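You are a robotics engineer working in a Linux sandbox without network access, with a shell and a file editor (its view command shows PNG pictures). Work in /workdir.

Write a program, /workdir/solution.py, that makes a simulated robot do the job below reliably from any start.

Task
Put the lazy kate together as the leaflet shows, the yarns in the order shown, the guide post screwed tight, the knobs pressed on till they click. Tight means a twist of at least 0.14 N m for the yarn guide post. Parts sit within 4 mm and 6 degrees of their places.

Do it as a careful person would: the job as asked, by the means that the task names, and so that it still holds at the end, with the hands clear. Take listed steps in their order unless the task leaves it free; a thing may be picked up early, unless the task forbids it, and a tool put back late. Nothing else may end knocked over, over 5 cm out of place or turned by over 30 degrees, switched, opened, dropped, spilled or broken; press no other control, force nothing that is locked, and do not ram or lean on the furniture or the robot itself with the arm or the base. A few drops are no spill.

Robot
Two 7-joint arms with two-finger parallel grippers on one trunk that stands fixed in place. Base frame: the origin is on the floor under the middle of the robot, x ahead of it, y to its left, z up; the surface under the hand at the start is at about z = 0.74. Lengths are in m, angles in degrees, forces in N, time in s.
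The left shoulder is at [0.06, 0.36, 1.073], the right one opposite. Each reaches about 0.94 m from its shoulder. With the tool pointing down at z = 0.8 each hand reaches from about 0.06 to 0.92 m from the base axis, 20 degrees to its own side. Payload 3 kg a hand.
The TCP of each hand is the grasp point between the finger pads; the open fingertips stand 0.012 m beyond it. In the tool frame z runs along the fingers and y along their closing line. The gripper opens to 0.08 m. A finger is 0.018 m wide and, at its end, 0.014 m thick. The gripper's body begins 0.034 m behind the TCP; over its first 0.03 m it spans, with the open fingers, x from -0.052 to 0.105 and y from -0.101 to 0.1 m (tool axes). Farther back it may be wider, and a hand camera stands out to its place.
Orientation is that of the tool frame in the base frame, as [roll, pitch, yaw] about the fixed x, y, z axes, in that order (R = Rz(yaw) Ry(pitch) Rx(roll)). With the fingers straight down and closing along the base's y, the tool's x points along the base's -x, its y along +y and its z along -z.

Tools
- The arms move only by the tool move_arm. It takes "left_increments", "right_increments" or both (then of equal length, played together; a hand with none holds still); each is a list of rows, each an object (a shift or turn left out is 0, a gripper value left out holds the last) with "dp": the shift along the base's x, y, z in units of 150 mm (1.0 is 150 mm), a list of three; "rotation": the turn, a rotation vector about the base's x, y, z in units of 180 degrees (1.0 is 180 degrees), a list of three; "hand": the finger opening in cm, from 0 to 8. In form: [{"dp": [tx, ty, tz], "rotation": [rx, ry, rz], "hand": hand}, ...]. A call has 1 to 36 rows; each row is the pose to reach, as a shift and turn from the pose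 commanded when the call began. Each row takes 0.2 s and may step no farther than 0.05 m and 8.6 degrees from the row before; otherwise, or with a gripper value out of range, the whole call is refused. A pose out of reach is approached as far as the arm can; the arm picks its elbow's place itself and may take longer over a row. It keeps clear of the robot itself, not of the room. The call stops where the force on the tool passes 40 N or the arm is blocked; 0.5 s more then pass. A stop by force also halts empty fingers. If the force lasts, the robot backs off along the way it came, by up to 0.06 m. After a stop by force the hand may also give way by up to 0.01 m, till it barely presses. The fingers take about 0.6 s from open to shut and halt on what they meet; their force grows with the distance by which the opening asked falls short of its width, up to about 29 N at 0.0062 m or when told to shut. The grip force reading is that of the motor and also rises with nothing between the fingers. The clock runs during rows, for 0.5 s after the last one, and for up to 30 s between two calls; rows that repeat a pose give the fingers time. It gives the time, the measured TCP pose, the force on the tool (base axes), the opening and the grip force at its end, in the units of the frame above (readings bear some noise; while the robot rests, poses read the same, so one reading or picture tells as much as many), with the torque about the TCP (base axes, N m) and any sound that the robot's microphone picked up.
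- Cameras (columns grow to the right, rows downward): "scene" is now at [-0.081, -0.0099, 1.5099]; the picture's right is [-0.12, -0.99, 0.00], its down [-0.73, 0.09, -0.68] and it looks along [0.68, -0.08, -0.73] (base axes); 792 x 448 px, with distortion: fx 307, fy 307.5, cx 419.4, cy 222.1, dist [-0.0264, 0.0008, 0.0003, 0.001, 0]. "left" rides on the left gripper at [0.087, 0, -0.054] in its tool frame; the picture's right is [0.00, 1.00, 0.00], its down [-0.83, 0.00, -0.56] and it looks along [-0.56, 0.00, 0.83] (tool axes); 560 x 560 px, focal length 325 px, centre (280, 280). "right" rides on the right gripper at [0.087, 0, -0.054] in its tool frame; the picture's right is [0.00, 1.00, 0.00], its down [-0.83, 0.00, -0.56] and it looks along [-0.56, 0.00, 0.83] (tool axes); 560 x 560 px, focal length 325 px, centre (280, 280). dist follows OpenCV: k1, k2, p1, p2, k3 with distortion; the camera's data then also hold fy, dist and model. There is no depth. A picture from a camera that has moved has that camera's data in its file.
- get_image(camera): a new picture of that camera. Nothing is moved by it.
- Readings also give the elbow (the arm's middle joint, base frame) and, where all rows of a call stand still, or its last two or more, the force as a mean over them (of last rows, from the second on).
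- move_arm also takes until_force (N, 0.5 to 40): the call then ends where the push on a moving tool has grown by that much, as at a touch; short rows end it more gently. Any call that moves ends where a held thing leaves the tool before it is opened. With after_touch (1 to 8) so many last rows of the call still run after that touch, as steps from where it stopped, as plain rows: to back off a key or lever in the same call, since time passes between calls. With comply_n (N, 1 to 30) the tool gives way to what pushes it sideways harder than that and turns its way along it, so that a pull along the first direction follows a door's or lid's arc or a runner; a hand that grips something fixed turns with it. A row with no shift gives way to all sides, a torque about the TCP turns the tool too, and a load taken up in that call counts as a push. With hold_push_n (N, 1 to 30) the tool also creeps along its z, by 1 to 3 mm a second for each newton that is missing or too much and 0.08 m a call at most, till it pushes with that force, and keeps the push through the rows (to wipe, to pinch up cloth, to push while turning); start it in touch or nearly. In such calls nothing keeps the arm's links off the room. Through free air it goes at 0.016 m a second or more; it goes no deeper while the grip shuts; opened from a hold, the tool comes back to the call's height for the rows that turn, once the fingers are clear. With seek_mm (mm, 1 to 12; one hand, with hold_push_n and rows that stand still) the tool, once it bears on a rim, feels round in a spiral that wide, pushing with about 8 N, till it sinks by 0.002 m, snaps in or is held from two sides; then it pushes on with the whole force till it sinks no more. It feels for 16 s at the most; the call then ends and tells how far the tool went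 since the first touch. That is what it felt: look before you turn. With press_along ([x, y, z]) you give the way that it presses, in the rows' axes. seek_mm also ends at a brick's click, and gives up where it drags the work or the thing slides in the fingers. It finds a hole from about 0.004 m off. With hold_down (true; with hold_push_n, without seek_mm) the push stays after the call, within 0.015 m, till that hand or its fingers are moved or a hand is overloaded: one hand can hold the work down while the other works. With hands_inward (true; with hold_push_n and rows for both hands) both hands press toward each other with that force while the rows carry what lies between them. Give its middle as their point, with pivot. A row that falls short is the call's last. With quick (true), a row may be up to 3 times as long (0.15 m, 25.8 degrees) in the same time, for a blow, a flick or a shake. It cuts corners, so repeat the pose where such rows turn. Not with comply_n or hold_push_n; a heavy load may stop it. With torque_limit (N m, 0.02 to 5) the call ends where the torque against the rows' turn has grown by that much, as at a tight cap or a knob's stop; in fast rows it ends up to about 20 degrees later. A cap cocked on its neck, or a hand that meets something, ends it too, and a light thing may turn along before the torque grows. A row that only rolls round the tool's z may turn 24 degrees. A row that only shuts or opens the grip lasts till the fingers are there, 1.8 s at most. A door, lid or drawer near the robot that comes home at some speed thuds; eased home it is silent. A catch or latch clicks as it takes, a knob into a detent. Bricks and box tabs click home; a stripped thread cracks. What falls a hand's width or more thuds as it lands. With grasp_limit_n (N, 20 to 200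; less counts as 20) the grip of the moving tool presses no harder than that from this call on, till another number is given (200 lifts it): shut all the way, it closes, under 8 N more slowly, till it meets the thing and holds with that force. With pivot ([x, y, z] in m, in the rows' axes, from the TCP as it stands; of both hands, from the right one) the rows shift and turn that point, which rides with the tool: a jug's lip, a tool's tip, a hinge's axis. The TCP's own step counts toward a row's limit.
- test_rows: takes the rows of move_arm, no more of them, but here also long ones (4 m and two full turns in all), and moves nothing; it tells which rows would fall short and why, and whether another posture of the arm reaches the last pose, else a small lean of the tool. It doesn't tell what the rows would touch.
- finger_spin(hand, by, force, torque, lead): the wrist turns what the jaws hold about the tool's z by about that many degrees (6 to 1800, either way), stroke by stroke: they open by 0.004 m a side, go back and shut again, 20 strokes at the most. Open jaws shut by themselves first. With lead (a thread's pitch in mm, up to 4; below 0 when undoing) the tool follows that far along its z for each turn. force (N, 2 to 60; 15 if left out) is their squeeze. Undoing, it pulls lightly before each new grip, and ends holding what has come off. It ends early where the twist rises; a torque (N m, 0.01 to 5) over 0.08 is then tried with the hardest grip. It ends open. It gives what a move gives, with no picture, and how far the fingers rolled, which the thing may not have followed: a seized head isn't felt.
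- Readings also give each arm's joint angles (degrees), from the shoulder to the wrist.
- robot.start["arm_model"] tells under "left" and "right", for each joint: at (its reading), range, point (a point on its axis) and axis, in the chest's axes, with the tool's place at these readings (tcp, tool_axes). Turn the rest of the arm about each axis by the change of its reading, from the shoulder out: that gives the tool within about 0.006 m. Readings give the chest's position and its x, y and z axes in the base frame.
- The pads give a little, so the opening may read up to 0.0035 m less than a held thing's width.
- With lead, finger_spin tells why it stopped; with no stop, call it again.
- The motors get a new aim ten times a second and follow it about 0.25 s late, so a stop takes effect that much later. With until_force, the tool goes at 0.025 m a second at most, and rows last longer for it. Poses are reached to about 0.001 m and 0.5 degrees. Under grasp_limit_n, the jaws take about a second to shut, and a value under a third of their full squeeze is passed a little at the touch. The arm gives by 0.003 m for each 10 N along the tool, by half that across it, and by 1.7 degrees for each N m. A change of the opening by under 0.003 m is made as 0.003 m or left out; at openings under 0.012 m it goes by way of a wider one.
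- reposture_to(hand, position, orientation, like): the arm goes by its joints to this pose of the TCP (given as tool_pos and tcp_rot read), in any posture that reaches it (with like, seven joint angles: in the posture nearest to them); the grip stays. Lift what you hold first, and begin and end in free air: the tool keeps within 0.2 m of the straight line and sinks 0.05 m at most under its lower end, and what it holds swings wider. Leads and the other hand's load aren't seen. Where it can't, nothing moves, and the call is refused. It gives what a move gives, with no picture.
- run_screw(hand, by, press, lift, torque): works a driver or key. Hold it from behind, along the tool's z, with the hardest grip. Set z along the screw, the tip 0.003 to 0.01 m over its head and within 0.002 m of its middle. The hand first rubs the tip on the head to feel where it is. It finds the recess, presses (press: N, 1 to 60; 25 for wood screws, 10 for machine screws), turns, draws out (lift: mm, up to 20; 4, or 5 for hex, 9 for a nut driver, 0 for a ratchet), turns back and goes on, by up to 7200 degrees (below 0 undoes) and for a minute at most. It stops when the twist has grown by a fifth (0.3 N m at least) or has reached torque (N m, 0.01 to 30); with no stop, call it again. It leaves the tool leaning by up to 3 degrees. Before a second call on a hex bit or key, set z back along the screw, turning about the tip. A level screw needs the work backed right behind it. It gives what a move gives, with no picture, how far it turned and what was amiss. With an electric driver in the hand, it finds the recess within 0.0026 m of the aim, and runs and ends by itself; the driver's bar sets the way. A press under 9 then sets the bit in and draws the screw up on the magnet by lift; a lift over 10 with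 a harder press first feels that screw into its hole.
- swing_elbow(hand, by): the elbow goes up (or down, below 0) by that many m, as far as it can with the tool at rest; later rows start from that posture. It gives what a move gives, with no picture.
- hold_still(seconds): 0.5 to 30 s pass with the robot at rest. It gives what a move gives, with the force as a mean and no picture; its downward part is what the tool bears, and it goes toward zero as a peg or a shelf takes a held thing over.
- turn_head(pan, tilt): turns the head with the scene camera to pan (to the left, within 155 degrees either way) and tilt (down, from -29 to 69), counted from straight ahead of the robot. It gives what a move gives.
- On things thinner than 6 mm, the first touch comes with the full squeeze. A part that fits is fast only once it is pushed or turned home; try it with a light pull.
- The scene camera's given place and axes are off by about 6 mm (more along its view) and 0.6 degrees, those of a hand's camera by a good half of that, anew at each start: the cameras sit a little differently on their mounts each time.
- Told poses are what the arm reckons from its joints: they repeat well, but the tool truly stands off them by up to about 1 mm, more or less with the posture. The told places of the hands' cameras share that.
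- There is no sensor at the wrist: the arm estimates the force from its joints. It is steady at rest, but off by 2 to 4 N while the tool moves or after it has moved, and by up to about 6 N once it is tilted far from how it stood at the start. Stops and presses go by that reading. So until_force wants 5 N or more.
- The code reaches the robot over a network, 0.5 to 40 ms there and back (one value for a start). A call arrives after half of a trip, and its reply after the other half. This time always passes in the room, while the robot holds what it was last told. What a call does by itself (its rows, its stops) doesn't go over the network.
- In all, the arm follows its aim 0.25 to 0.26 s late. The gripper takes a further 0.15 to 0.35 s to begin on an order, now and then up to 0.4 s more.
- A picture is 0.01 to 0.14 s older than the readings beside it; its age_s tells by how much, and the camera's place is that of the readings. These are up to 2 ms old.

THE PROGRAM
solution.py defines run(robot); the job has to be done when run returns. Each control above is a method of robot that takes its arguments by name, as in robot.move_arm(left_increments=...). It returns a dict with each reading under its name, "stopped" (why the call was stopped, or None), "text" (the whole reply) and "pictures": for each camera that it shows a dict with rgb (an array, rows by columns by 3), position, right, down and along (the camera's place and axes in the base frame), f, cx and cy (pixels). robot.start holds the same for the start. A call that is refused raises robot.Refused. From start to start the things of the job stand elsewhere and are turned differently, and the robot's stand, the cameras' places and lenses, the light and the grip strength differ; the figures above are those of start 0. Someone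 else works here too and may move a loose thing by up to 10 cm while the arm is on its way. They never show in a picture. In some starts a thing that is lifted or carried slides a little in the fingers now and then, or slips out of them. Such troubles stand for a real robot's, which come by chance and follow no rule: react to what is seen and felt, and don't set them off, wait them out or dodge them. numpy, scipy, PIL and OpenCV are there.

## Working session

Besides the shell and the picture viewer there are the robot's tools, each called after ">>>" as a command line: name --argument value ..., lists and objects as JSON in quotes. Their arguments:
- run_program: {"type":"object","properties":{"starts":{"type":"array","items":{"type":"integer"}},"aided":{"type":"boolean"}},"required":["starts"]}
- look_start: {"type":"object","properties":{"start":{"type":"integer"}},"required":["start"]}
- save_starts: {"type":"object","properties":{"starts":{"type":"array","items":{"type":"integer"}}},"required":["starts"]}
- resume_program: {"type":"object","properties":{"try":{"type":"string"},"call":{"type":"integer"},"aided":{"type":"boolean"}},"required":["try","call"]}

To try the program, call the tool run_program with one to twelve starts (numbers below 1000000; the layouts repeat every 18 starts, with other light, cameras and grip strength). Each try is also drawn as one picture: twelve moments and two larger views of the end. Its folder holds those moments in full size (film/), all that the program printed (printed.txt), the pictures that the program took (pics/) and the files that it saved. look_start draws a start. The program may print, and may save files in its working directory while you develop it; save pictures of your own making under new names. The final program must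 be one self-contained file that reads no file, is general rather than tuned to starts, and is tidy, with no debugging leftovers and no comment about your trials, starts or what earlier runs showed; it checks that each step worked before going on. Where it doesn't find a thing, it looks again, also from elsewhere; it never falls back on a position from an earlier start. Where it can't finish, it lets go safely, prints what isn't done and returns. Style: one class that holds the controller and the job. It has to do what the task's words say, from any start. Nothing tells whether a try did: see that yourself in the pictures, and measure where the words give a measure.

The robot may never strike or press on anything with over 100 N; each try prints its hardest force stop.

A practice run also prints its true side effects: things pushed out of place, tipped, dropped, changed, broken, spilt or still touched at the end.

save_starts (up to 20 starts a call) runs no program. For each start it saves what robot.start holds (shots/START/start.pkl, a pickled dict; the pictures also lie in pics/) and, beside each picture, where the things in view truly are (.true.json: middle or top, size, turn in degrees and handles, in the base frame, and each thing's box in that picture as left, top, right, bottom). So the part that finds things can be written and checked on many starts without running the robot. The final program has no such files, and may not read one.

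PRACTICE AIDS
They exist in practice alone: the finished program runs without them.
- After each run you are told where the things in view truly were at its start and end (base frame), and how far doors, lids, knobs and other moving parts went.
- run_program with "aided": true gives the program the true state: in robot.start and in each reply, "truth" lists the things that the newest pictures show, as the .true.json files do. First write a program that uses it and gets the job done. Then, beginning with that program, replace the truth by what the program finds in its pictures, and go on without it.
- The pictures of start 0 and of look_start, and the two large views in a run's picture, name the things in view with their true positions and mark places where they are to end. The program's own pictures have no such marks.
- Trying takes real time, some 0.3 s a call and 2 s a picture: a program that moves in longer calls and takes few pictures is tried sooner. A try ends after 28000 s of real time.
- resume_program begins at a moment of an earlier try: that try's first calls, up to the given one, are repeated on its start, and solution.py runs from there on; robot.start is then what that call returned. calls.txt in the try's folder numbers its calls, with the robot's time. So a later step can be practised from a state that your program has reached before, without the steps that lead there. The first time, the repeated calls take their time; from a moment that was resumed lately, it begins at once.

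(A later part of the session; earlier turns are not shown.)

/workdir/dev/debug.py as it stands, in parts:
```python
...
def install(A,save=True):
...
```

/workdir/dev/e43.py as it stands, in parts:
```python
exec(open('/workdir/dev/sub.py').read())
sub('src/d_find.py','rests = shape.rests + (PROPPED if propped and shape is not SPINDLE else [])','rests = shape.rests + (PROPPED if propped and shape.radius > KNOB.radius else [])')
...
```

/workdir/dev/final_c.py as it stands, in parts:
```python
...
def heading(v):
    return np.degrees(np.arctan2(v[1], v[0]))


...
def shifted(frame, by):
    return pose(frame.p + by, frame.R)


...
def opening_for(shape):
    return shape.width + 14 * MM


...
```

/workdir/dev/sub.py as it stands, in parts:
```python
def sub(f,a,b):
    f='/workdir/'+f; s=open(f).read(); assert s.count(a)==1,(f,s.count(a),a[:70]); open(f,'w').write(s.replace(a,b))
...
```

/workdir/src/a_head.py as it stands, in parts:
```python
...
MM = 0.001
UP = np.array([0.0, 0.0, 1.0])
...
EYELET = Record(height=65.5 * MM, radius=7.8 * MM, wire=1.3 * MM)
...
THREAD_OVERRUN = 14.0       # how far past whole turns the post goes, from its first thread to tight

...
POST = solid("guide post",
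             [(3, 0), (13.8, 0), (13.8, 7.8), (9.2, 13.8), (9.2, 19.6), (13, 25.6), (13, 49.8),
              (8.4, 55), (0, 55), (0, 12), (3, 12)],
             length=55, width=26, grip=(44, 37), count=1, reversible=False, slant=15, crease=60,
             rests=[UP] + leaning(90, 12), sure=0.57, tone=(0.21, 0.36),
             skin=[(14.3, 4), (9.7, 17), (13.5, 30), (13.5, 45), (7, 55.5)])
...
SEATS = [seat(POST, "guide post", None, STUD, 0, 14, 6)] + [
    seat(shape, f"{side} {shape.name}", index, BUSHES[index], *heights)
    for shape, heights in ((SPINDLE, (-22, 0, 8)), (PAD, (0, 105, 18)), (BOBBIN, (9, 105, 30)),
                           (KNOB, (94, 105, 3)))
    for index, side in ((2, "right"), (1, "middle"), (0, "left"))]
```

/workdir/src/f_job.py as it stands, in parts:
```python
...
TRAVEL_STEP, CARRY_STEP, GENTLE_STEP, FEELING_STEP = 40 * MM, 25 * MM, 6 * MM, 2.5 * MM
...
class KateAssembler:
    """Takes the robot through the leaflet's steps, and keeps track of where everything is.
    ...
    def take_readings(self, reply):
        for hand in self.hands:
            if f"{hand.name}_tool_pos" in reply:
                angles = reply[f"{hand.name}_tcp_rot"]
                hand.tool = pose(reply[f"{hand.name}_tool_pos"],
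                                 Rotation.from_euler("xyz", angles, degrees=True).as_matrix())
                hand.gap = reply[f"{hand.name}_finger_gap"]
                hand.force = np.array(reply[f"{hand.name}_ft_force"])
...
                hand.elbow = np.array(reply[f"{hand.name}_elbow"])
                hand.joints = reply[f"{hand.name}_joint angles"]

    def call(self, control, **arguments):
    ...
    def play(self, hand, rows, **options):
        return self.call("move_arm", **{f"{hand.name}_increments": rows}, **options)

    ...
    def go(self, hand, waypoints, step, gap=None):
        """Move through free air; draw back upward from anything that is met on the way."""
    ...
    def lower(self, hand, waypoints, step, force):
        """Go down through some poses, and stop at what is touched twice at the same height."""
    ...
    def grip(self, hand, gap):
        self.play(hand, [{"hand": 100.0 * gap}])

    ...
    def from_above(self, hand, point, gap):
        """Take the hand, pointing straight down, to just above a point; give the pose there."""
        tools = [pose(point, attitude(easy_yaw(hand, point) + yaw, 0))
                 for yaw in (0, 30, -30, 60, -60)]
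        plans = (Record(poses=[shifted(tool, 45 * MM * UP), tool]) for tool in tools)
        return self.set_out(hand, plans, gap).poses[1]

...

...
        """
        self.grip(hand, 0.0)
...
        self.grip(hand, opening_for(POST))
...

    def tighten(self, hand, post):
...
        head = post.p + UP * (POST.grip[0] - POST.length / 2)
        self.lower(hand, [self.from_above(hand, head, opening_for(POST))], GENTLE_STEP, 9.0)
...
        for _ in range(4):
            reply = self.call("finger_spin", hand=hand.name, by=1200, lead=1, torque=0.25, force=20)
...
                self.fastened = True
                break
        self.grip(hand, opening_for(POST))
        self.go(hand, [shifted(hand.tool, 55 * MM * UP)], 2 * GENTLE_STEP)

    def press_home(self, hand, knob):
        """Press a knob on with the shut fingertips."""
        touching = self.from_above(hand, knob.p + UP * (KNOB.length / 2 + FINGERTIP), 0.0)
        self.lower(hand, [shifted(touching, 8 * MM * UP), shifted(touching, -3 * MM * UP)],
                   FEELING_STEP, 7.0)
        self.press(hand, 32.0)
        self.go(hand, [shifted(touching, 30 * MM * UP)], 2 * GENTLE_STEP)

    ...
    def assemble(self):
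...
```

>>> resume_program --try "042_start1034" --call 170 --aided true

```text
start 1034: the program ran to its end; ended at 1131 s after 254 calls; force stops 0; side effects: none; picture: runs/051_start1034/film.png
truly, at the start (base frame, m): steel spindle middle [0.685, 0.195, 0.814], turned -90.0 degrees; cork brake pad middle [0.461, 0.017, 0.752], turned 0.0 degrees; red yarn bobbin middle [0.664, -0.25, 0.788], turned 121.0 degrees; steel spindle middle [0.685, 0.25, 0.814], turned -90.0 degrees; cork brake pad middle [0.511, 0.244, 0.752], turned -100.0 degrees; white yarn bobbin middle [0.479, -0.26, 0.788], turned 132.0 degrees; steel spindle middle [0.685, 0.305, 0.814], turned -90.0 degrees; cork brake pad middle [0.594, 0.37, 0.752], turned -133.0 degrees; blue yarn bobbin middle [0.698, -0.437, 0.785], turned 40.0 degrees; end knob middle [0.728, 0.223, 0.759], turned 66.0 degrees; end knob middle [0.508, 0.182, 0.759], turned 119.0 degrees; end knob middle [0.513, 0.371, 0.759], turned 149.0 degrees; yarn guide post middle [0.539, -0.35, 0.761], turned 161.0 degrees; kate base middle [0.575, -0.02, 0.77], turned -90.0 degrees; lazy kate leaflet middle [0.884, -0.001, 0.873], turned -89.0 degrees; grey work board middle [0.595, -0.02, 0.757], turned -90.0 degrees
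truly, at the end (base frame, m): steel spindle middle [0.685, 0.195, 0.814], turned -90.0 degrees; cork brake pad middle [0.461, 0.017, 0.752], turned 0.0 degrees; steel spindle middle [0.685, 0.25, 0.814], turned -90.0 degrees; cork brake pad middle [0.511, 0.244, 0.752], turned -100.0 degrees; white yarn bobbin middle [0.479, -0.26, 0.788], turned 132.0 degrees; steel spindle middle [0.685, 0.305, 0.814], turned -90.0 degrees; cork brake pad middle [0.594, 0.37, 0.752], turned -133.0 degrees; end knob middle [0.728, 0.223, 0.759], turned 66.0 degrees; end knob middle [0.508, 0.182, 0.759], turned 119.0 degrees; end knob middle [0.513, 0.371, 0.759], turned 149.0 degrees; yarn guide post middle [0.528, -0.021, 0.816], turned 79.0 degrees; kate base middle [0.576, -0.021, 0.77], turned -90.0 degrees; grey work board middle [0.595, -0.02, 0.757], turned -90.0 degrees; lazy kate leaflet middle [0.884, -0.001, 0.873], turned -89.0 degrees
20 0.25 [79, 79, 79, 79] the twist at the wrist rose to the torque asked for
10 0.25 [79, 79, 83, 79] the twist at the wrist rose to the torque asked for
10 0.2 [79, 85, 79, 81] the twist at the wrist rose to the torque asked for
5 0.2 [89, 83, 81, 79] the twist at the wrist rose to the torque asked for
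20 0.08 [99, 91, 100, 99] the twist at the wrist rose to the torque asked for
10 0.08 [97, 99, 100, 99] the twist at the wrist rose to the torque asked for
5 0.08 [93, 97, 101, 100] the twist at the wrist rose to the torque asked for
97:0.30 94:0.28 91:0.29 89:0.44 89:0.35 87:0.32 85:0.23 82:0.28 79:0.26 79:0.37 79:0.43 79:0.41 79:0.37 79:0.41
```

>>> resume_program --try "042_start1025" --call 132 --aided true

```text
start 1025: the program ran to its end; ended at 1001 s after 254 calls; force stops 0; side effects: none; picture: runs/052_start1025/film.png
truly, at the start (base frame, m): steel spindle middle [0.685, 0.095, 0.814], turned -90.0 degrees; cork brake pad middle [0.458, -0.131, 0.752], turned -74.0 degrees; red yarn bobbin middle [0.641, -0.463, 0.788], turned -141.0 degrees; steel spindle middle [0.685, 0.15, 0.814], turned -90.0 degrees; cork brake pad middle [0.729, 0.214, 0.752], turned 2.0 degrees; white yarn bobbin middle [0.559, -0.448, 0.788], turned 87.0 degrees; steel spindle middle [0.685, 0.205, 0.814], turned -90.0 degrees; cork brake pad middle [0.467, 0.076, 0.752], turned -109.0 degrees; blue yarn bobbin middle [0.568, -0.335, 0.788], turned 27.0 degrees; end knob middle [0.589, 0.094, 0.759], turned -2.0 degrees; end knob middle [0.734, 0.269, 0.759], turned -82.0 degrees; end knob middle [0.627, 0.266, 0.759], turned 112.0 degrees; yarn guide post middle [0.511, -0.517, 0.761], turned -20.0 degrees; kate base middle [0.575, -0.12, 0.77], turned -90.0 degrees; grey work board middle [0.595, -0.12, 0.757], turned -90.0 degrees; lazy kate leaflet middle [0.884, -0.155, 0.873], turned -91.0 degrees
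truly, at the end (base frame, m): steel spindle middle [0.685, 0.095, 0.814], turned -90.0 degrees; cork brake pad middle [0.458, -0.131, 0.752], turned -74.0 degrees; red yarn bobbin middle [0.641, -0.463, 0.788], turned -141.0 degrees; steel spindle middle [0.685, 0.15, 0.814], turned -90.0 degrees; cork brake pad middle [0.729, 0.214, 0.752], turned 2.0 degrees; white yarn bobbin middle [0.559, -0.448, 0.788], turned 87.0 degrees; steel spindle middle [0.685, 0.205, 0.814], turned -90.0 degrees; cork brake pad middle [0.467, 0.076, 0.752], turned -109.0 degrees; blue yarn bobbin middle [0.568, -0.335, 0.788], turned 27.0 degrees; end knob middle [0.589, 0.094, 0.759], turned -2.0 degrees; end knob middle [0.734, 0.269, 0.759], turned -82.0 degrees; end knob middle [0.627, 0.266, 0.759], turned 112.0 degrees; yarn guide post middle [0.525, -0.121, 0.816], turned 93.0 degrees; kate base middle [0.573, -0.121, 0.77], turned -90.0 degrees; grey work board middle [0.595, -0.12, 0.757], turned -90.0 degrees; lazy kate leaflet middle [0.884, -0.155, 0.873], turned -91.0 degrees
20 0.25 [94, 95, 95, 95] the twist at the wrist rose to the torque asked for
10 0.25 [95, 97, 96, 98] the twist at the wrist rose to the torque asked for
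10 0.2 [95, 96, 97, 95] the twist at the wrist rose to the torque asked for
5 0.2 [98, 95, 93, 99] the twist at the wrist rose to the torque asked for
20 0.08 [111, 112, 111, 111] the twist at the wrist rose to the torque asked for
10 0.08 [109, 111, 113, 112] the twist at the wrist rose to the torque asked for
5 0.08 [105, 114, 112, 114] the twist at the wrist rose to the torque asked for
111:0.03 108:0.11 106:0.12 103:0.10 100:0.14 97:0.28 94:0.36 93:0.59 93:0.53 93:0.44 93:0.71 93:0.72 93:0.63 93:0.72
```

```bash
cd /workdir; cat dev/sub.py; python3 - <<'E'
exec(open('/workdir/dev/sub.py').read())
import inspect
f='/workdir/src/f_job.py'
s=open(f).read()
a=s.index("    def tighten(self, hand, post):"); b=s.index("    def press_home(self, hand, knob):")
s=s[:a]+'''    def twist(self, hand, degrees):
        """Grip the post, turn it slowly clockwise and let go; give the twist that it took.

        The wrist's reading is off by an unknown amount, which letting go doesn't change.
        """
        self.grip(hand, 0.0)
        self.play(hand, [{"rotation": [0.0, 0.0, -a / 180]} for a in range(2, degrees + 1, 2)])
        gripping = hand.torque[2]
        self.grip(hand, opening_for(POST))
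        return gripping - hand.torque[2]

    def tighten(self, hand, post):
        """Start the post's thread, spin it down, and turn it home till the fingers slip on it."""
        head = post.p + UP * (POST.grip[0] - POST.length / 2)
        self.lower(hand, [self.from_above(hand, head, opening_for(POST))], GENTLE_STEP, 9.0)
        self.twist(hand, 20)
        for _ in range(4):
            reply = self.call("finger_spin", hand=hand.name, by=1200, lead=1, torque=0.25, force=20)
            if reply["stopped"] and self.twist(hand, 24) > TIGHT:
                self.fastened = True
                break
        self.grip(hand, opening_for(POST))
        self.go(hand, [shifted(hand.tool, 55 * MM * UP)], 2 * GENTLE_STEP)

'''+s[b:]
s=s.replace('''                hand.elbow = np.array(''','''                hand.torque = np.array(reply[f"{hand.name}_ft_torque"])
                hand.elbow = np.array(''')
open(f,'w').write(s)
f='/workdir/src/a_head.py'
s=open(f).read()
s=s.replace("THREAD_OVERRUN = 14.0 ","TIGHT = 0.2                 # N m: the 0.14 that the post needs, and room for the reading's noise\nTHREAD_OVERRUN = 14.0 ")
open(f,'w').write(s)
E
cat > dev/x6.py <<'E'
def run(robot):
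    A=KateAssembler(robot); install(A,save=True); del SEATS[1:]; out=[]; tw=A.twist; call=A.call; last={}
    def tr(h):
        r=robot.get_image(camera=h.name); t=r.get('truth'); t=t.get('things',t) if isinstance(t,dict) else t
        return int(([x['yaw'] for x in t if 'post' in x['name']]+[999])[0])
    def c2(c,**k):
        r=call(c,**k); last['g']=last.get('n'); last['n']=max(r['left_gripper_force'],r['right_gripper_force']) if 'left_gripper_force' in r and 'right_gripper_force' in r else r.get('right_gripper_force',r.get('left_gripper_force'))
        if 'crack' in r['text']: out.append('CRACK')
        return r
    def t2(h,d):
        y=tr(h); t=tw(h,d); g=last['g']; out.append(f'{y}>{tr(h)} T{t:.2f} G{g}')
        if d>20:
            out.append(f'again T{tw(h,10):.2f} {tr(h)}')
            A.play(h,[{}],grasp_limit_n=20); out.append(f'lim20 T{tw(h,10):.2f} G{last["g"]} {tr(h)}'); A.play(h,[{}],grasp_limit_n=200)
        return t
    A.twist=t2; A.call=c2
    A.assemble(); print(' '*2600); print('base',round(heading(A.base.R[:,0]),1),' | '.join(out))
E
dev/build.sh dev/x6.py
```

```text
def sub(f,a,b):
    f='/workdir/'+f; s=open(f).read(); assert s.count(a)==1,(f,s.count(a),a[:70]); open(f,'w').write(s.replace(a,b))
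def between(f,a,b,new):
    f='/workdir/'+f; s=open(f).read(); assert s.count(a)==1,(f,a); i=s.index(a); j=s.index(b,i+1); open(f,'w').write(s[:i]+new+s[j:])
2322 solution.py
```

>>> run_program --starts '[1025,1026,1034,227,228,229,230,231,232,233]' --aided true

```text
start 1025: the program ran to its end; ended at 318 s after 156 calls; force stops 0; side effects: none; picture: runs/053_start1025/film.png
truly, at the start (base frame, m): steel spindle middle [0.685, 0.095, 0.814], turned -90.0 degrees; cork brake pad middle [0.458, -0.131, 0.752], turned -74.0 degrees; red yarn bobbin middle [0.641, -0.463, 0.788], turned -141.0 degrees; steel spindle middle [0.685, 0.15, 0.814], turned -90.0 degrees; cork brake pad middle [0.729, 0.214, 0.752], turned 2.0 degrees; white yarn bobbin middle [0.559, -0.448, 0.788], turned 87.0 degrees; steel spindle middle [0.685, 0.205, 0.814], turned -90.0 degrees; cork brake pad middle [0.467, 0.076, 0.752], turned -109.0 degrees; blue yarn bobbin middle [0.568, -0.335, 0.788], turned 27.0 degrees; end knob middle [0.589, 0.094, 0.759], turned -2.0 degrees; end knob middle [0.734, 0.269, 0.759], turned -82.0 degrees; end knob middle [0.627, 0.266, 0.759], turned 112.0 degrees; yarn guide post middle [0.511, -0.517, 0.761], turned -20.0 degrees; kate base middle [0.575, -0.12, 0.77], turned -90.0 degrees; grey work board middle [0.595, -0.12, 0.757], turned -90.0 degrees; lazy kate leaflet middle [0.884, -0.155, 0.873], turned -91.0 degrees
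truly, at the end (base frame, m): steel spindle middle [0.685, 0.095, 0.814], turned -90.0 degrees; cork brake pad middle [0.458, -0.131, 0.752], turned -74.0 degrees; red yarn bobbin middle [0.641, -0.463, 0.788], turned -141.0 degrees; steel spindle middle [0.685, 0.15, 0.814], turned -90.0 degrees; cork brake pad middle [0.729, 0.214, 0.752], turned 2.0 degrees; white yarn bobbin middle [0.559, -0.448, 0.788], turned 87.0 degrees; steel spindle middle [0.685, 0.205, 0.814], turned -90.0 degrees; cork brake pad middle [0.467, 0.076, 0.752], turned -109.0 degrees; blue yarn bobbin middle [0.568, -0.335, 0.788], turned 27.0 degrees; end knob middle [0.589, 0.094, 0.759], turned -2.0 degrees; end knob middle [0.734, 0.269, 0.759], turned -82.0 degrees; end knob middle [0.627, 0.266, 0.759], turned 112.0 degrees; yarn guide post middle [0.526, -0.121, 0.816], turned 89.0 degrees
                                                                                                                                                                                                                                                                                                                                                                                                                                                                                                                                                                                                                                                                                                                                                                                                                                                                                                                                                                                                                                                                                                                                                                                                                                                                                                                                                                                                                                                                                                                                                                     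                                                                                                                                                                                                                                                                                                                                                                                                                                                                                                                                                                                                                                                                                                                                                                                                                                                                                                                                      
base 0.0 103>82 T0.00 G33.5 | 92>89 T0.32 G33.1 | again T0.21 89 | lim20 T0.21 G18.1 89

start 1026: the program ran to its end; ended at 317 s after 154 calls; force stops 0; side effects: none; picture: runs/053_start1026/film.png
truly, at the start (base frame, m): steel spindle middle [0.785, 0.195, 0.814], turned -90.0 degrees; cork brake pad middle [0.547, 0.089, 0.752], turned -137.0 degrees; red yarn bobbin middle [0.571, -0.241, 0.788], turned 52.0 degrees; steel spindle middle [0.785, 0.25, 0.814], turned -90.0 degrees; cork brake pad middle [0.86, 0.357, 0.75], turned -106.0 degrees; white yarn bobbin middle [0.846, -0.372, 0.788], turned 47.0 degrees; steel spindle middle [0.785, 0.305, 0.814], turned -90.0 degrees; cork brake pad middle [0.853, 0.258, 0.752], turned 64.0 degrees; blue yarn bobbin middle [0.849, -0.28, 0.788], turned 111.0 degrees; end knob middle [0.685,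 0.196, 0.759], turned 93.0 degrees; end knob middle [0.553, 0.147, 0.759], turned -41.0 degrees; end knob middle [0.753, 0.37, 0.759], turned -6.0 degrees; yarn guide post middle [0.641, -0.378, 0.761], turned 161.0 degrees; kate base middle [0.675, -0.02, 0.77], turned -90.0 degrees; grey work board middle [0.695, -0.02, 0.757], turned -90.0 degrees
truly, at the end (base frame, m): steel spindle middle [0.785, 0.195, 0.814], turned -90.0 degrees; cork brake pad middle [0.547, 0.089, 0.752], turned -137.0 degrees; red yarn bobbin middle [0.571, -0.241, 0.788], turned 52.0 degrees; steel spindle middle [0.785, 0.25, 0.814], turned -90.0 degrees; cork brake pad middle [0.86, 0.357, 0.75], turned -106.0 degrees; white yarn bobbin middle [0.846, -0.372, 0.788], turned 47.0 degrees; steel spindle middle [0.785, 0.305, 0.814], turned -90.0 degrees; cork brake pad middle [0.853, 0.258, 0.752], turned 64.0 degrees; blue yarn bobbin middle [0.849, -0.28, 0.788], turned 111.0 degrees; end knob middle [0.685, 0.196, 0.759], turned 93.0 degrees; end knob middle [0.553, 0.147, 0.759], turned -41.0 degrees; end knob middle [0.753, 0.37, 0.759], turned -6.0 degrees; yarn guide post middle [0.627, -0.021, 0.816], turned 85.0 degrees
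                                                                                                                                                                                                                                                                                                                                                                                                                                                                                                                                                                                                                                                                                                                                                                                                                                                                                                                                                                                                                                                                                                                                                                                                                                                                                                                                                                                                                                                                                                                                                                                                                                                                                                                                                                                                                                                                                                                                                                                                                                                                                                                                                                                                                                                                                                                                                                                                                                                                                                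           
base 0.6 105>85 T0.01 G34.8 | 85>85 T0.76 G35.2 | again T0.55 85 | lim20 T0.18 G19.6 85

start 1034: the program ran to its end; ended at 333 s after 171 calls; force stops 0; side effects: none; picture: runs/053_start1034/film.png
truly, at the start (base frame, m): steel spindle middle [0.685, 0.195, 0.814], turned -90.0 degrees; cork brake pad middle [0.461, 0.017, 0.752], turned 0.0 degrees; red yarn bobbin middle [0.664, -0.25, 0.788], turned 121.0 degrees; steel spindle middle [0.685, 0.25, 0.814], turned -90.0 degrees; cork brake pad middle [0.511, 0.244, 0.752], turned -100.0 degrees; white yarn bobbin middle [0.479, -0.26, 0.788], turned 132.0 degrees; steel spindle middle [0.685, 0.305, 0.814], turned -90.0 degrees; cork brake pad middle [0.594, 0.37, 0.752], turned -133.0 degrees; blue yarn bobbin middle [0.698, -0.437, 0.785], turned 40.0 degrees; end knob middle [0.728, 0.223, 0.759], turned 66.0 degrees; end knob middle [0.508, 0.182, 0.759], turned 119.0 degrees; end knob middle [0.513, 0.371, 0.759], turned 149.0 degrees; yarn guide post middle [0.539, -0.35, 0.761], turned 161.0 degrees; kate base middle [0.575, -0.02, 0.77], turned -90.0 degrees; lazy kate leaflet middle [0.884, -0.001, 0.873], turned -89.0 degrees; grey work board middle [0.595, -0.02, 0.757], turned -90.0 degrees
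truly, at the end (base frame, m): steel spindle middle [0.685, 0.195, 0.814], turned -90.0 degrees; cork brake pad middle [0.461, 0.017, 0.752], turned 0.0 degrees; red yarn bobbin middle [0.664, -0.25, 0.788], turned 121.0 degrees; steel spindle middle [0.685, 0.25, 0.814], turned -90.0 degrees; cork brake pad middle [0.511, 0.244, 0.752], turned -100.0 degrees; white yarn bobbin middle [0.479, -0.26, 0.788], turned 132.0 degrees; steel spindle middle [0.685, 0.305, 0.814], turned -90.0 degrees; cork brake pad middle [0.594, 0.37, 0.752], turned -133.0 degrees; blue yarn bobbin middle [0.698, -0.437, 0.785], turned 40.0 degrees; end knob middle [0.728, 0.223, 0.759], turned 66.0 degrees; end knob middle [0.508, 0.182, 0.759], turned 119.0 degrees; end knob middle [0.513, 0.371, 0.759], turned 149.0 degrees; yarn guide post middle [0.527, -0.02, 0.816], turned -88.0 degrees
                                                                                                                                                                                                                                                                                                                                                                                                                                                                                                                                                                                                                                                                                                                                                                                                                                                                                                                                                                                                                                                                                                                                                                                                                                                                                                                                                                                                                                                                                                                                                                        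                                                                                                                                                                                                                                                                                                                                                                                                                                                                                                                                                                                                                                                                                                                                                                                                                                                                                                                              
base 0.1 -74>-93 T0.05 G43.4 | -88>-88 T0.32 G43.4 | again T0.29 -88 | lim20 T0.07 G20.9 -88

start 227: the program ran to its end; ended at 337 s after 167 calls; force stops 0; side effects: none; picture: runs/053_start227/film.png
truly, at the start (base frame, m): steel spindle middle [0.685, 0.095, 0.814], turned -90.0 degrees; cork brake pad middle [0.462, 0.103, 0.752], turned 93.0 degrees; red yarn bobbin middle [0.423, -0.274, 0.785], turned -168.0 degrees; steel spindle middle [0.685, 0.15, 0.814], turned -90.0 degrees; cork brake pad middle [0.613, 0.256, 0.752], turned -127.0 degrees; white yarn bobbin middle [0.455, -0.099, 0.788], turned -175.0 degrees; steel spindle middle [0.685, 0.205, 0.814], turned -90.0 degrees; cork brake pad middle [0.731, 0.276, 0.752], turned 110.0 degrees; blue yarn bobbin middle [0.463, -0.385, 0.788], turned 49.0 degrees; end knob middle [0.747,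 0.144, 0.759], turned -35.0 degrees; end knob middle [0.549, 0.165, 0.759], turned 123.0 degrees; end knob middle [0.449, 0.011, 0.759], turned -80.0 degrees; yarn guide post middle [0.463, -0.464, 0.761], turned 29.0 degrees; kate base middle [0.575, -0.12, 0.77], turned -90.0 degrees; grey work board middle [0.595, -0.12, 0.757], turned -90.0 degrees; lazy kate leaflet middle [0.888, -0.12, 0.873], turned -92.0 degrees
truly, at the end (base frame, m): steel spindle middle [0.685, 0.095, 0.814], turned -90.0 degrees; cork brake pad middle [0.462, 0.103, 0.752], turned 93.0 degrees; red yarn bobbin middle [0.423, -0.274, 0.785], turned -168.0 degrees; steel spindle middle [0.685, 0.15, 0.814], turned -90.0 degrees; cork brake pad middle [0.613, 0.256, 0.752], turned -127.0 degrees; white yarn bobbin middle [0.455, -0.099, 0.788], turned -175.0 degrees; steel spindle middle [0.685, 0.205, 0.814], turned -90.0 degrees; cork brake pad middle [0.731, 0.276, 0.752], turned 110.0 degrees; blue yarn bobbin middle [0.463, -0.385, 0.788], turned 49.0 degrees; end knob middle [0.747, 0.144, 0.759], turned -35.0 degrees; end knob middle [0.549, 0.165, 0.759], turned 123.0 degrees; end knob middle [0.449, 0.011, 0.759], turned -80.0 degrees; yarn guide post middle [0.527, -0.12, 0.816], turned -61.0 degrees
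                                                                                                                                                                                                                                                                                                                                                                                                                                                                                                                                                                                                                                                                                                                                                                                                                                                                                                                                                                                                                                                                                                                                                                                                                                                                                                                                                                                                                                                                                                                                                                                                                                                                                                                                                                                                                                                                                                                                                                                                                                                                                                                                                                                                                                                                                                                                                                                                                                      
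base 0.0 -61>-81 T0.00 G28.9 | -61>-61 T0.13 G29.0 | again T0.36 -61 | lim20 T0.13 G18.6 -61 | -61>-61 T0.30 G29.1 | again T0.24 -61 | lim20 T0.06 G17.7 -61

start 228: the program ran to its end; ended at 307 s after 150 calls; force stops 0; side effects: none; picture: runs/053_start228/film.png
truly, at the start (base frame, m): steel spindle middle [0.785, 0.095, 0.814], turned -90.0 degrees; cork brake pad middle [0.599, 0.246, 0.752], turned -94.0 degrees; red yarn bobbin middle [0.554, -0.314, 0.788], turned 119.0 degrees; steel spindle middle [0.785, 0.15, 0.814], turned -90.0 degrees; cork brake pad middle [0.857, 0.243, 0.751], turned -146.0 degrees; white yarn bobbin middle [0.767, -0.497, 0.788], turned 102.0 degrees; steel spindle middle [0.785, 0.205, 0.814], turned -90.0 degrees; cork brake pad middle [0.746, 0.275, 0.752], turned -41.0 degrees; blue yarn bobbin middle [0.687, -0.461, 0.788], turned -66.0 degrees; end knob middle [0.712, 0.137, 0.759], turned 22.0 degrees; end knob middle [0.576, 0.118, 0.759], turned 54.0 degrees; end knob middle [0.84, 0.141, 0.759], turned -112.0 degrees; yarn guide post middle [0.599, -0.444, 0.761], turned -126.0 degrees; kate base middle [0.675, -0.12, 0.77], turned -90.0 degrees; grey work board middle [0.695, -0.12, 0.757], turned -90.0 degrees; lazy kate leaflet middle [0.982, -0.212, 0.873], turned -93.0 degrees
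truly, at the end (base frame, m): steel spindle middle [0.785, 0.095, 0.814], turned -90.0 degrees; cork brake pad middle [0.599, 0.246, 0.752], turned -94.0 degrees; red yarn bobbin middle [0.554, -0.314, 0.788], turned 119.0 degrees; steel spindle middle [0.785, 0.15, 0.814], turned -90.0 degrees; cork brake pad middle [0.857, 0.243, 0.751], turned -146.0 degrees; white yarn bobbin middle [0.767, -0.497, 0.788], turned 102.0 degrees; steel spindle middle [0.785, 0.205, 0.814], turned -90.0 degrees; cork brake pad middle [0.746, 0.275, 0.752], turned -41.0 degrees; blue yarn bobbin middle [0.687, -0.461, 0.788], turned -66.0 degrees; end knob middle [0.712, 0.137, 0.759], turned 22.0 degrees; end knob middle [0.576, 0.118, 0.759], turned 54.0 degrees; end knob middle [0.84, 0.141, 0.759], turned -112.0 degrees; yarn guide post middle [0.627, -0.12, 0.816], turned 87.0 degrees
                                                                                                                                                                                                                                                                                                                                                                                                                                                                                                                                                                                                                                                                                                                                                                                                                                                                                                                                                                                                                                                                                                                                                                                                                                                                                                                                                                                                                                                                                                                                                                     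                                                                                                                                                                                                                                                                                                                                                                                                                                                                                                                                                                                                                                                                                                                                                                                                                                                                                                                                     
base -0.2 101>81 T0.00 G39.1 | 91>87 T0.48 G39.0 | again T0.85 87 | lim20 T0.31 G20.5 87

start 229: the program ran to its end; ended at 431 s after 184 calls; force stops 0; side effects: none; picture: runs/053_start229/film.png
truly, at the start (base frame, m): steel spindle middle [0.685, 0.145, 0.814], turned -90.0 degrees; cork brake pad middle [0.742, 0.229, 0.752], turned 156.0 degrees; red yarn bobbin middle [0.658, -0.403, 0.788], turned 61.0 degrees; steel spindle middle [0.685, 0.2, 0.814], turned -90.0 degrees; cork brake pad middle [0.533, 0.261, 0.752], turned 88.0 degrees; white yarn bobbin middle [0.531, -0.334, 0.788], turned 64.0 degrees; steel spindle middle [0.685, 0.255, 0.814], turned -90.0 degrees; cork brake pad middle [0.614, 0.238, 0.752], turned 149.0 degrees; blue yarn bobbin middle [0.748, -0.409, 0.788], turned 145.0 degrees; end knob middle [0.46, 0.009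, 0.759], turned -13.0 degrees; end knob middle [0.427, 0.059, 0.755], turned 22.0 degrees; end knob middle [0.683, 0.311, 0.759], turned -97.0 degrees; yarn guide post middle [0.51, -0.397, 0.761], turned -105.0 degrees; kate base middle [0.575, -0.07, 0.77], turned -90.0 degrees; grey work board middle [0.595, -0.07, 0.757], turned -90.0 degrees; lazy kate leaflet middle [0.891, -0.044, 0.873], turned -90.0 degrees
truly, at the end (base frame, m): steel spindle middle [0.685, 0.145, 0.814], turned -90.0 degrees; cork brake pad middle [0.742, 0.229, 0.752], turned 156.0 degrees; red yarn bobbin middle [0.658, -0.403, 0.788], turned 61.0 degrees; steel spindle middle [0.685, 0.2, 0.814], turned -90.0 degrees; cork brake pad middle [0.533, 0.261, 0.752], turned 88.0 degrees; white yarn bobbin middle [0.663, -0.286, 0.788], turned 34.0 degrees; steel spindle middle [0.685, 0.255, 0.814], turned -90.0 degrees; cork brake pad middle [0.614, 0.238, 0.752], turned 149.0 degrees; blue yarn bobbin middle [0.748, -0.409, 0.788], turned 145.0 degrees; end knob middle [0.46, 0.009, 0.759], turned -13.0 degrees; end knob middle [0.427, 0.06, 0.755], turned 21.0 degrees; end knob middle [0.683, 0.311, 0.759], turned -97.0 degrees; yarn guide post middle [0.526, -0.07, 0.816], turned 90.0 degrees
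                                                                                                                                                                                                                                                                                                                                                                                                                                                                                                                                                                                                                                                                                                                                                                                                                                                                                                                                                                                                                                                                                                                                                                                                                                                                                                                                                                                                                                                                                                                                                                                                                                                                                                                                                                                                                                                                                                                                                                                                                                                                                                                                                                                                                                                                                                                                                                                                                                                                                                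          
base -0.2 106>83 T0.02 G31.2 | 90>90 T0.24 G31.0 | again T0.29 90 | lim20 T0.07 G17.9 90

start 230: the program ran to its end; ended at 315 s after 164 calls; force stops 0; side effects: none; picture: runs/053_start230/film.png
truly, at the start (base frame, m): steel spindle middle [0.685, 0.245, 0.814], turned -90.0 degrees; cork brake pad middle [0.528, 0.434, 0.751], turned -139.0 degrees; red yarn bobbin middle [0.672, -0.356, 0.788], turned -113.0 degrees; steel spindle middle [0.685, 0.3, 0.814], turned -90.0 degrees; cork brake pad middle [0.436, 0.208, 0.751], turned 154.0 degrees; white yarn bobbin middle [0.45, -0.168, 0.788], turned 157.0 degrees; steel spindle middle [0.685, 0.355, 0.814], turned -90.0 degrees; cork brake pad middle [0.734, 0.255, 0.752], turned -117.0 degrees; blue yarn bobbin middle [0.767, -0.239, 0.785], turned 99.0 degrees; end knob middle [0.473, -0.052, 0.759], turned -122.0 degrees; end knob middle [0.692, 0.419, 0.759], turned -38.0 degrees; end knob middle [0.747, 0.326, 0.759], turned 63.0 degrees; yarn guide post middle [0.514, -0.278, 0.761], turned 36.0 degrees; kate base middle [0.575, 0.03, 0.77], turned -90.0 degrees; grey work board middle [0.595, 0.03, 0.757], turned -90.0 degrees
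truly, at the end (base frame, m): steel spindle middle [0.685, 0.245, 0.814], turned -90.0 degrees; cork brake pad middle [0.528, 0.434, 0.751], turned -139.0 degrees; red yarn bobbin middle [0.672, -0.356, 0.788], turned -113.0 degrees; steel spindle middle [0.685, 0.3, 0.814], turned -90.0 degrees; cork brake pad middle [0.436, 0.208, 0.751], turned 154.0 degrees; white yarn bobbin middle [0.45, -0.168, 0.788], turned 157.0 degrees; steel spindle middle [0.685, 0.355, 0.814], turned -90.0 degrees; cork brake pad middle [0.734, 0.255, 0.752], turned -117.0 degrees; blue yarn bobbin middle [0.768, -0.239, 0.785], turned 98.0 degrees; end knob middle [0.473, -0.052, 0.759], turned -122.0 degrees; end knob middle [0.692, 0.419, 0.759], turned -38.0 degrees; end knob middle [0.747, 0.326, 0.759], turned 63.0 degrees; yarn guide post middle [0.527, 0.03, 0.816], turned 86.0 degrees
                                                                                                                                                                                                                                                                                                                                                                                                                                                                                                                                                                                                                                                                                                                                                                                                                                                                                                                                                                                                                                                                                                                                                                                                                                                                                                                                                                                                                                                                                                                                                                    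                                                                                                                                                                                                                                                                                                                                                                                                                                                                                                                                                                                                                                                                                                                                                                                                                                                                           
base 0.2 101>81 T0.00 G24.3 | 86>86 T0.20 G24.0 | again T0.32 86 | lim20 T0.13 G18.0 86 | 86>86 T0.28 G24.1 | again T0.26 86 | lim20 T0.09 G17.7 86

start 231: the program ran to its end; ended at 341 s after 174 calls; force stops 0; side effects: none; picture: runs/053_start231/film.png
truly, at the start (base frame, m): steel spindle middle [0.785, 0.195, 0.814], turned -90.0 degrees; cork brake pad middle [0.555, 0.058, 0.752], turned 89.0 degrees; red yarn bobbin middle [0.555, -0.268, 0.788], turned 99.0 degrees; steel spindle middle [0.785, 0.25, 0.814], turned -90.0 degrees; cork brake pad middle [0.69, 0.307, 0.752], turned -153.0 degrees; white yarn bobbin middle [0.553, -0.151, 0.788], turned 104.0 degrees; steel spindle middle [0.785, 0.305, 0.814], turned -90.0 degrees; cork brake pad middle [0.569, 0.206, 0.752], turned -177.0 degrees; blue yarn bobbin middle [0.776, -0.346, 0.788], turned 160.0 degrees; end knob middle [0.696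, 0.392, 0.755], turned 131.0 degrees; end knob middle [0.643, 0.225, 0.759], turned 109.0 degrees; end knob middle [0.77, 0.36, 0.759], turned 157.0 degrees; yarn guide post middle [0.645, -0.385, 0.761], turned -159.0 degrees; kate base middle [0.675, -0.02, 0.77], turned -90.0 degrees; grey work board middle [0.695, -0.02, 0.757], turned -90.0 degrees
truly, at the end (base frame, m): steel spindle middle [0.785, 0.195, 0.814], turned -90.0 degrees; cork brake pad middle [0.555, 0.058, 0.752], turned 89.0 degrees; red yarn bobbin middle [0.555, -0.268, 0.788], turned 99.0 degrees; steel spindle middle [0.785, 0.25, 0.814], turned -90.0 degrees; cork brake pad middle [0.69, 0.307, 0.752], turned -153.0 degrees; white yarn bobbin middle [0.553, -0.151, 0.788], turned 104.0 degrees; steel spindle middle [0.785, 0.305, 0.814], turned -90.0 degrees; cork brake pad middle [0.569, 0.206, 0.752], turned -177.0 degrees; blue yarn bobbin middle [0.776, -0.346, 0.788], turned 160.0 degrees; end knob middle [0.696, 0.392, 0.755], turned 131.0 degrees; end knob middle [0.643, 0.225, 0.759], turned 109.0 degrees; end knob middle [0.77, 0.36, 0.759], turned 157.0 degrees; yarn guide post middle [0.627, -0.021, 0.816], turned -90.0 degrees
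                                                                                                                                                                                                                                                                                                                                                                                                                                                                                                                                                                                                                                                                                                                                                                                                                                                                                                                                                                                                                                                                                                                                                                                                                                                                                                                                                                                                                                                                                                                                                                                                                                                                                                                                                                                                                                                                                                                                                                                                                                                                                                                                                                                                                                                                                                                                                                                                                                                                                                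      
base 0.4 -76>-96 T0.02 G31.2 | -90>-90 T0.54 G31.3 | again T0.18 -90 | lim20 T0.34 G18.6 -90

start 232: the program ran to its end; ended at 398 s after 199 calls; force stops 0; side effects: none; picture: runs/053_start232/film.png
truly, at the start (base frame, m): steel spindle middle [0.685, 0.195, 0.814], turned -90.0 degrees; cork brake pad middle [0.527, 0.302, 0.752], turned -100.0 degrees; red yarn bobbin middle [0.763, -0.322, 0.786], turned 104.0 degrees; steel spindle middle [0.685, 0.25, 0.814], turned -90.0 degrees; cork brake pad middle [0.433, 0.183, 0.75], turned -126.0 degrees; white yarn bobbin middle [0.668, -0.419, 0.788], turned 163.0 degrees; steel spindle middle [0.685, 0.305, 0.814], turned -90.0 degrees; cork brake pad middle [0.745, 0.37, 0.752], turned -163.0 degrees; blue yarn bobbin middle [0.482, -0.252, 0.788], turned -75.0 degrees; end knob middle [0.603, 0.246, 0.759], turned -174.0 degrees; end knob middle [0.442, -0.005, 0.759], turned -42.0 degrees; end knob middle [0.495, 0.369, 0.759], turned -20.0 degrees; yarn guide post middle [0.49, -0.351, 0.761], turned -105.0 degrees; kate base middle [0.575, -0.02, 0.77], turned -90.0 degrees; grey work board middle [0.595, -0.02, 0.757], turned -90.0 degrees; lazy kate leaflet middle [0.889, 0.033, 0.873], turned -89.0 degrees
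truly, at the end (base frame, m): steel spindle middle [0.685, 0.195, 0.814], turned -90.0 degrees; cork brake pad middle [0.527, 0.302, 0.752], turned -100.0 degrees; red yarn bobbin middle [0.763, -0.322, 0.786], turned 104.0 degrees; steel spindle middle [0.685, 0.25, 0.814], turned -90.0 degrees; cork brake pad middle [0.433, 0.183, 0.75], turned -126.0 degrees; white yarn bobbin middle [0.668, -0.419, 0.788], turned 163.0 degrees; steel spindle middle [0.685, 0.305, 0.814], turned -90.0 degrees; cork brake pad middle [0.745, 0.37, 0.752], turned -163.0 degrees; blue yarn bobbin middle [0.63, -0.235, 0.788], turned -120.0 degrees; end knob middle [0.603, 0.246, 0.759], turned -174.0 degrees; end knob middle [0.442, -0.005, 0.759], turned -42.0 degrees; end knob middle [0.495, 0.369, 0.759], turned -20.0 degrees; yarn guide post middle [0.527, -0.02, 0.816], turned 91.0 degrees
                                                                                                                                                                                                                                                                                                                                                                                                                                                                                                                                                                                                                                                                                                                                                                                                                                                                                                                                                                                                                                                                                                                                                                                                                                                                                                                                                                                                                                                                                                                                                                 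                                                                                                                                                                                                                                                                                                                                                                                                                                                                                                                                                                                                                                                                                                                                                                                                                                                                                                                                         
base 0.2 103>86 T-0.13 G41.1 | 91>91 T0.29 G40.8 | again T0.21 91 | lim20 T0.10 G17.9 91

start 233: the program ran to its end; ended at 309 s after 155 calls; force stops 0; side effects: none; picture: runs/053_start233/film.png
truly, at the start (base frame, m): steel spindle middle [0.685, 0.095, 0.814], turned -90.0 degrees; cork brake pad middle [0.458, -0.131, 0.752], turned -74.0 degrees; red yarn bobbin middle [0.641, -0.463, 0.788], turned -141.0 degrees; steel spindle middle [0.685, 0.15, 0.814], turned -90.0 degrees; cork brake pad middle [0.729, 0.214, 0.752], turned 2.0 degrees; white yarn bobbin middle [0.559, -0.448, 0.788], turned 87.0 degrees; steel spindle middle [0.685, 0.205, 0.814], turned -90.0 degrees; cork brake pad middle [0.467, 0.076, 0.752], turned -109.0 degrees; blue yarn bobbin middle [0.568, -0.335, 0.788], turned 27.0 degrees; end knob middle [0.589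, 0.094, 0.759], turned -2.0 degrees; end knob middle [0.734, 0.269, 0.759], turned -82.0 degrees; end knob middle [0.627, 0.266, 0.759], turned 112.0 degrees; yarn guide post middle [0.511, -0.517, 0.761], turned -20.0 degrees; kate base middle [0.575, -0.12, 0.77], turned -90.0 degrees; grey work board middle [0.595, -0.12, 0.757], turned -90.0 degrees; lazy kate leaflet middle [0.884, -0.155, 0.873], turned -91.0 degrees
truly, at the end (base frame, m): steel spindle middle [0.685, 0.095, 0.814], turned -90.0 degrees; cork brake pad middle [0.458, -0.131, 0.752], turned -74.0 degrees; red yarn bobbin middle [0.641, -0.463, 0.788], turned -141.0 degrees; steel spindle middle [0.685, 0.15, 0.814], turned -90.0 degrees; cork brake pad middle [0.729, 0.214, 0.752], turned 2.0 degrees; white yarn bobbin middle [0.559, -0.448, 0.788], turned 87.0 degrees; steel spindle middle [0.685, 0.205, 0.814], turned -90.0 degrees; cork brake pad middle [0.467, 0.076, 0.752], turned -109.0 degrees; blue yarn bobbin middle [0.568, -0.335, 0.788], turned 27.0 degrees; end knob middle [0.589, 0.094, 0.759], turned -2.0 degrees; end knob middle [0.734, 0.269, 0.759], turned -82.0 degrees; end knob middle [0.627, 0.266, 0.759], turned 112.0 degrees; yarn guide post middle [0.527, -0.12, 0.816], turned 90.0 degrees
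                                                                                                                                                                                                                                                                                                                                                                                                                                                                                                                                                                                                                                                                                                                                                                                                                                                                                                                                                                                                                                                                                                                                                                                                                                                                                                                                                                                                                                                                                                                                                                                                                                                                                                                                                                                                                                                                                                                                                                                                                                                                                                                                                                                                                                                                                                                                                                                                                                                                                                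          
base -0.0 105>84 T0.02 G39.5 | 93>90 T0.76 G39.4 | again T0.42 90 | lim20 T0.36 G17.6 90
```

```bash
cd /workdir; grep -v "^ *$" runs/053_start227/printed.txt | grep -v "spot\|  base" | cut -c1-190 | sed -n '5,50p'
```

```text
[61|17] cal 6 [0.5, 2.8, 1.0, -4.0, -4.9, 0.7] [0.5753, -0.1187, 0.7767] rms 0.32
[70|17]   lower: left [-0.8, -0.1, -0.6] F [0.4, 0.3, 1.4] att [76.0, 4.0, -0.0] right el0
[78|18]   lower: left [0.2, 0.8, -0.1] F [-0.5, 1.4, 0.6] att [-59.0, 16.0, -0.0] right el4
[78|19]   refit 2 guide post [0.459, -0.455, 0.7619] ax[0.49, -0.87, -0.0] s0.57/0.82 yNone err[0.9, 0.3, 0.9] T91 lead 0.35
[90|19]   lower: left [0.2, -0.3, 0.3] F [0.1, -0.2, -0.9] att [-61.0, 46.0, -0.0] right el8
[92|20]   lower: left [-0.5, -0.3, -0.1] F [0.2, -0.4, -0.6] att [-61.0, 46.0, 0.0] right el9
[96|21]   held s0.61 [9.6, 0.9, 15.0] d [-0.5, 0.9, 0.6] slant -44.0 (was -44.0) roll 0.2 err[1.3, -0.2, 0.0] T91 TRUE[3.2, -0.1, 8.4] T91
[96|21] PICKED guide post right gap 0.025
[110|21]   lower: left [0.1, 0.1, 1.1] F [-1.0, 0.5, 0.3] att [120.0, -44.0, 0.0] right el1
[110|22]   held s0.59 [9.5, -0.2, 15.3] d [-0.1, -1.1, 0.3] slant -43.8 (was -44.0) roll 0.3 err[0.2, -0.2, 0.8] T1 TRUE[2.9, -0.1, 8.9] T1
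[114|22]    ! ['stopped in row 15 (right hand): the force on the tool changed by as much as was asked; the commanded pose now '] [0.5281, -0.1546, 0.8239] F [0.2, 0.2, -0.4] gap 0.025
[114|22]   lower: left [1.0, -0.1, 3.0] F [0.2, 0.2, -0.4] att [120.0, -44.0, 1.0] right el1
[117|22] SET DOWN guide post [0.5253, -0.1512, 0.8042] ax[0.0, 0.0, 1.0] s0.00/0.00 yNone err[-0.7, -1.2, -27.8] T1
[119|22]   TRUTH moved yarn guide post [0.526, -0.152, 0.815] T 0 yaw -150.0
[123|24]   refit 2 guide post [0.5266, -0.1509, 0.8047] ax[-0.0, -0.0, 1.0] s0.43/0.65 yNone err[0.6, 1.1, -0.3] T0 lead 1.43
[129|25]   lower: left [-0.2, -1.0, -0.2] F [-0.4, 2.6, 1.6] att [15.0, 0.0, 0.0] right el4
[132|26]   held s0.59 [-0.3, 0.4, 15.5] d [0.1, 0.4, -1.0] slant -0.4 (was 0.0) roll -0.2 err[1.9, 0.6, 0.8] T0 TRUE[1.7, 0.3, 6.3] T0
[132|26] PICKED guide post right gap 0.0259
[138|26]   lower: left [-0.2, 0.0, -0.4] F [-0.4, 1.2, 1.5] att [104.0, -0.0, -0.0] right el0
[140|28]   held s0.53 [0.4, -0.5, 15.5] d [0.7, -0.9, 0.0] slant -0.3 (was -0.4) roll 0.2 err[-0.1, 1.1, 0.3] T1 TRUE[1.4, -0.3, 5.8] T1
[146|28]    ! ['stopped in row 16 (right hand): the force on the tool changed by as much as was asked; the commanded pose now '] [0.5267, -0.1188, 0.8254] F [-0.2, 2.0, 0.1] gap 0.0259
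[146|28]   lower: left [-0.1, 0.2, 3.8] F [-0.2, 2.0, 0.1] att [103.0, -0.0, 0.0] right el0
[155|30]   exam ('guide post [0.5274, -0.1193, 0.8108] ax[-0.01, 0.0, 1.0] s0.57/0.61 yNone err[0.3, 0.8, 0.8] T0', [-0.1, -0.5, 4.5])
[160|30]   lower: left [0.5, -0.0, -0.3] F [0.4, 0.3, 2.5] att [72.0, 0.0, -0.0] right el1
[229|30]    ! ['fingers rolled: 1060.0'] [0.5271, -0.1197, 0.8246] F [-0.6, 0.5, -1.7] gap 0.0398
[284|30]    ! ['fingers rolled: 379.0', 'stopped: the twist at the wrist rose to the torque asked for'] [0.5272, -0.1201, 0.8238] F [-0.6, 1.5, -0.5] gap 0.0388
[310|30]    ! ['fingers rolled: 2.0', 'stopped: the twist at the wrist rose to the torque asked for'] [0.5277, -0.1205, 0.8238] F [-0.7, 1.1, 0.0] gap 0.04
[328|30]   tightened True
[328|30]   post truth [([0.527, -0.12, 0.82], -61.0)]
[334|32]   exam ('guide post [0.5275, -0.1192, 0.8066] ax[-0.0, 0.0, 1.0] s0.60/0.60 yNone err[0.5, 0.8, 0.6] T0', [-0.2, -0.3, 0.5])
[334|32]   post truth [([0.527, -0.12, 0.816], -61.0)]
The guide post is in its place.
The lazy kate is assembled.
base 0.0 -61>-81 T0.00 G28.9 | -61>-61 T0.13 G29.0 | again T0.36 -61 | lim20 T0.13 G18.6 -61 | -61>-61 T0.30 G29.1 | again T0.24 -61 | lim20 T0.06 G17.7 -61
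```

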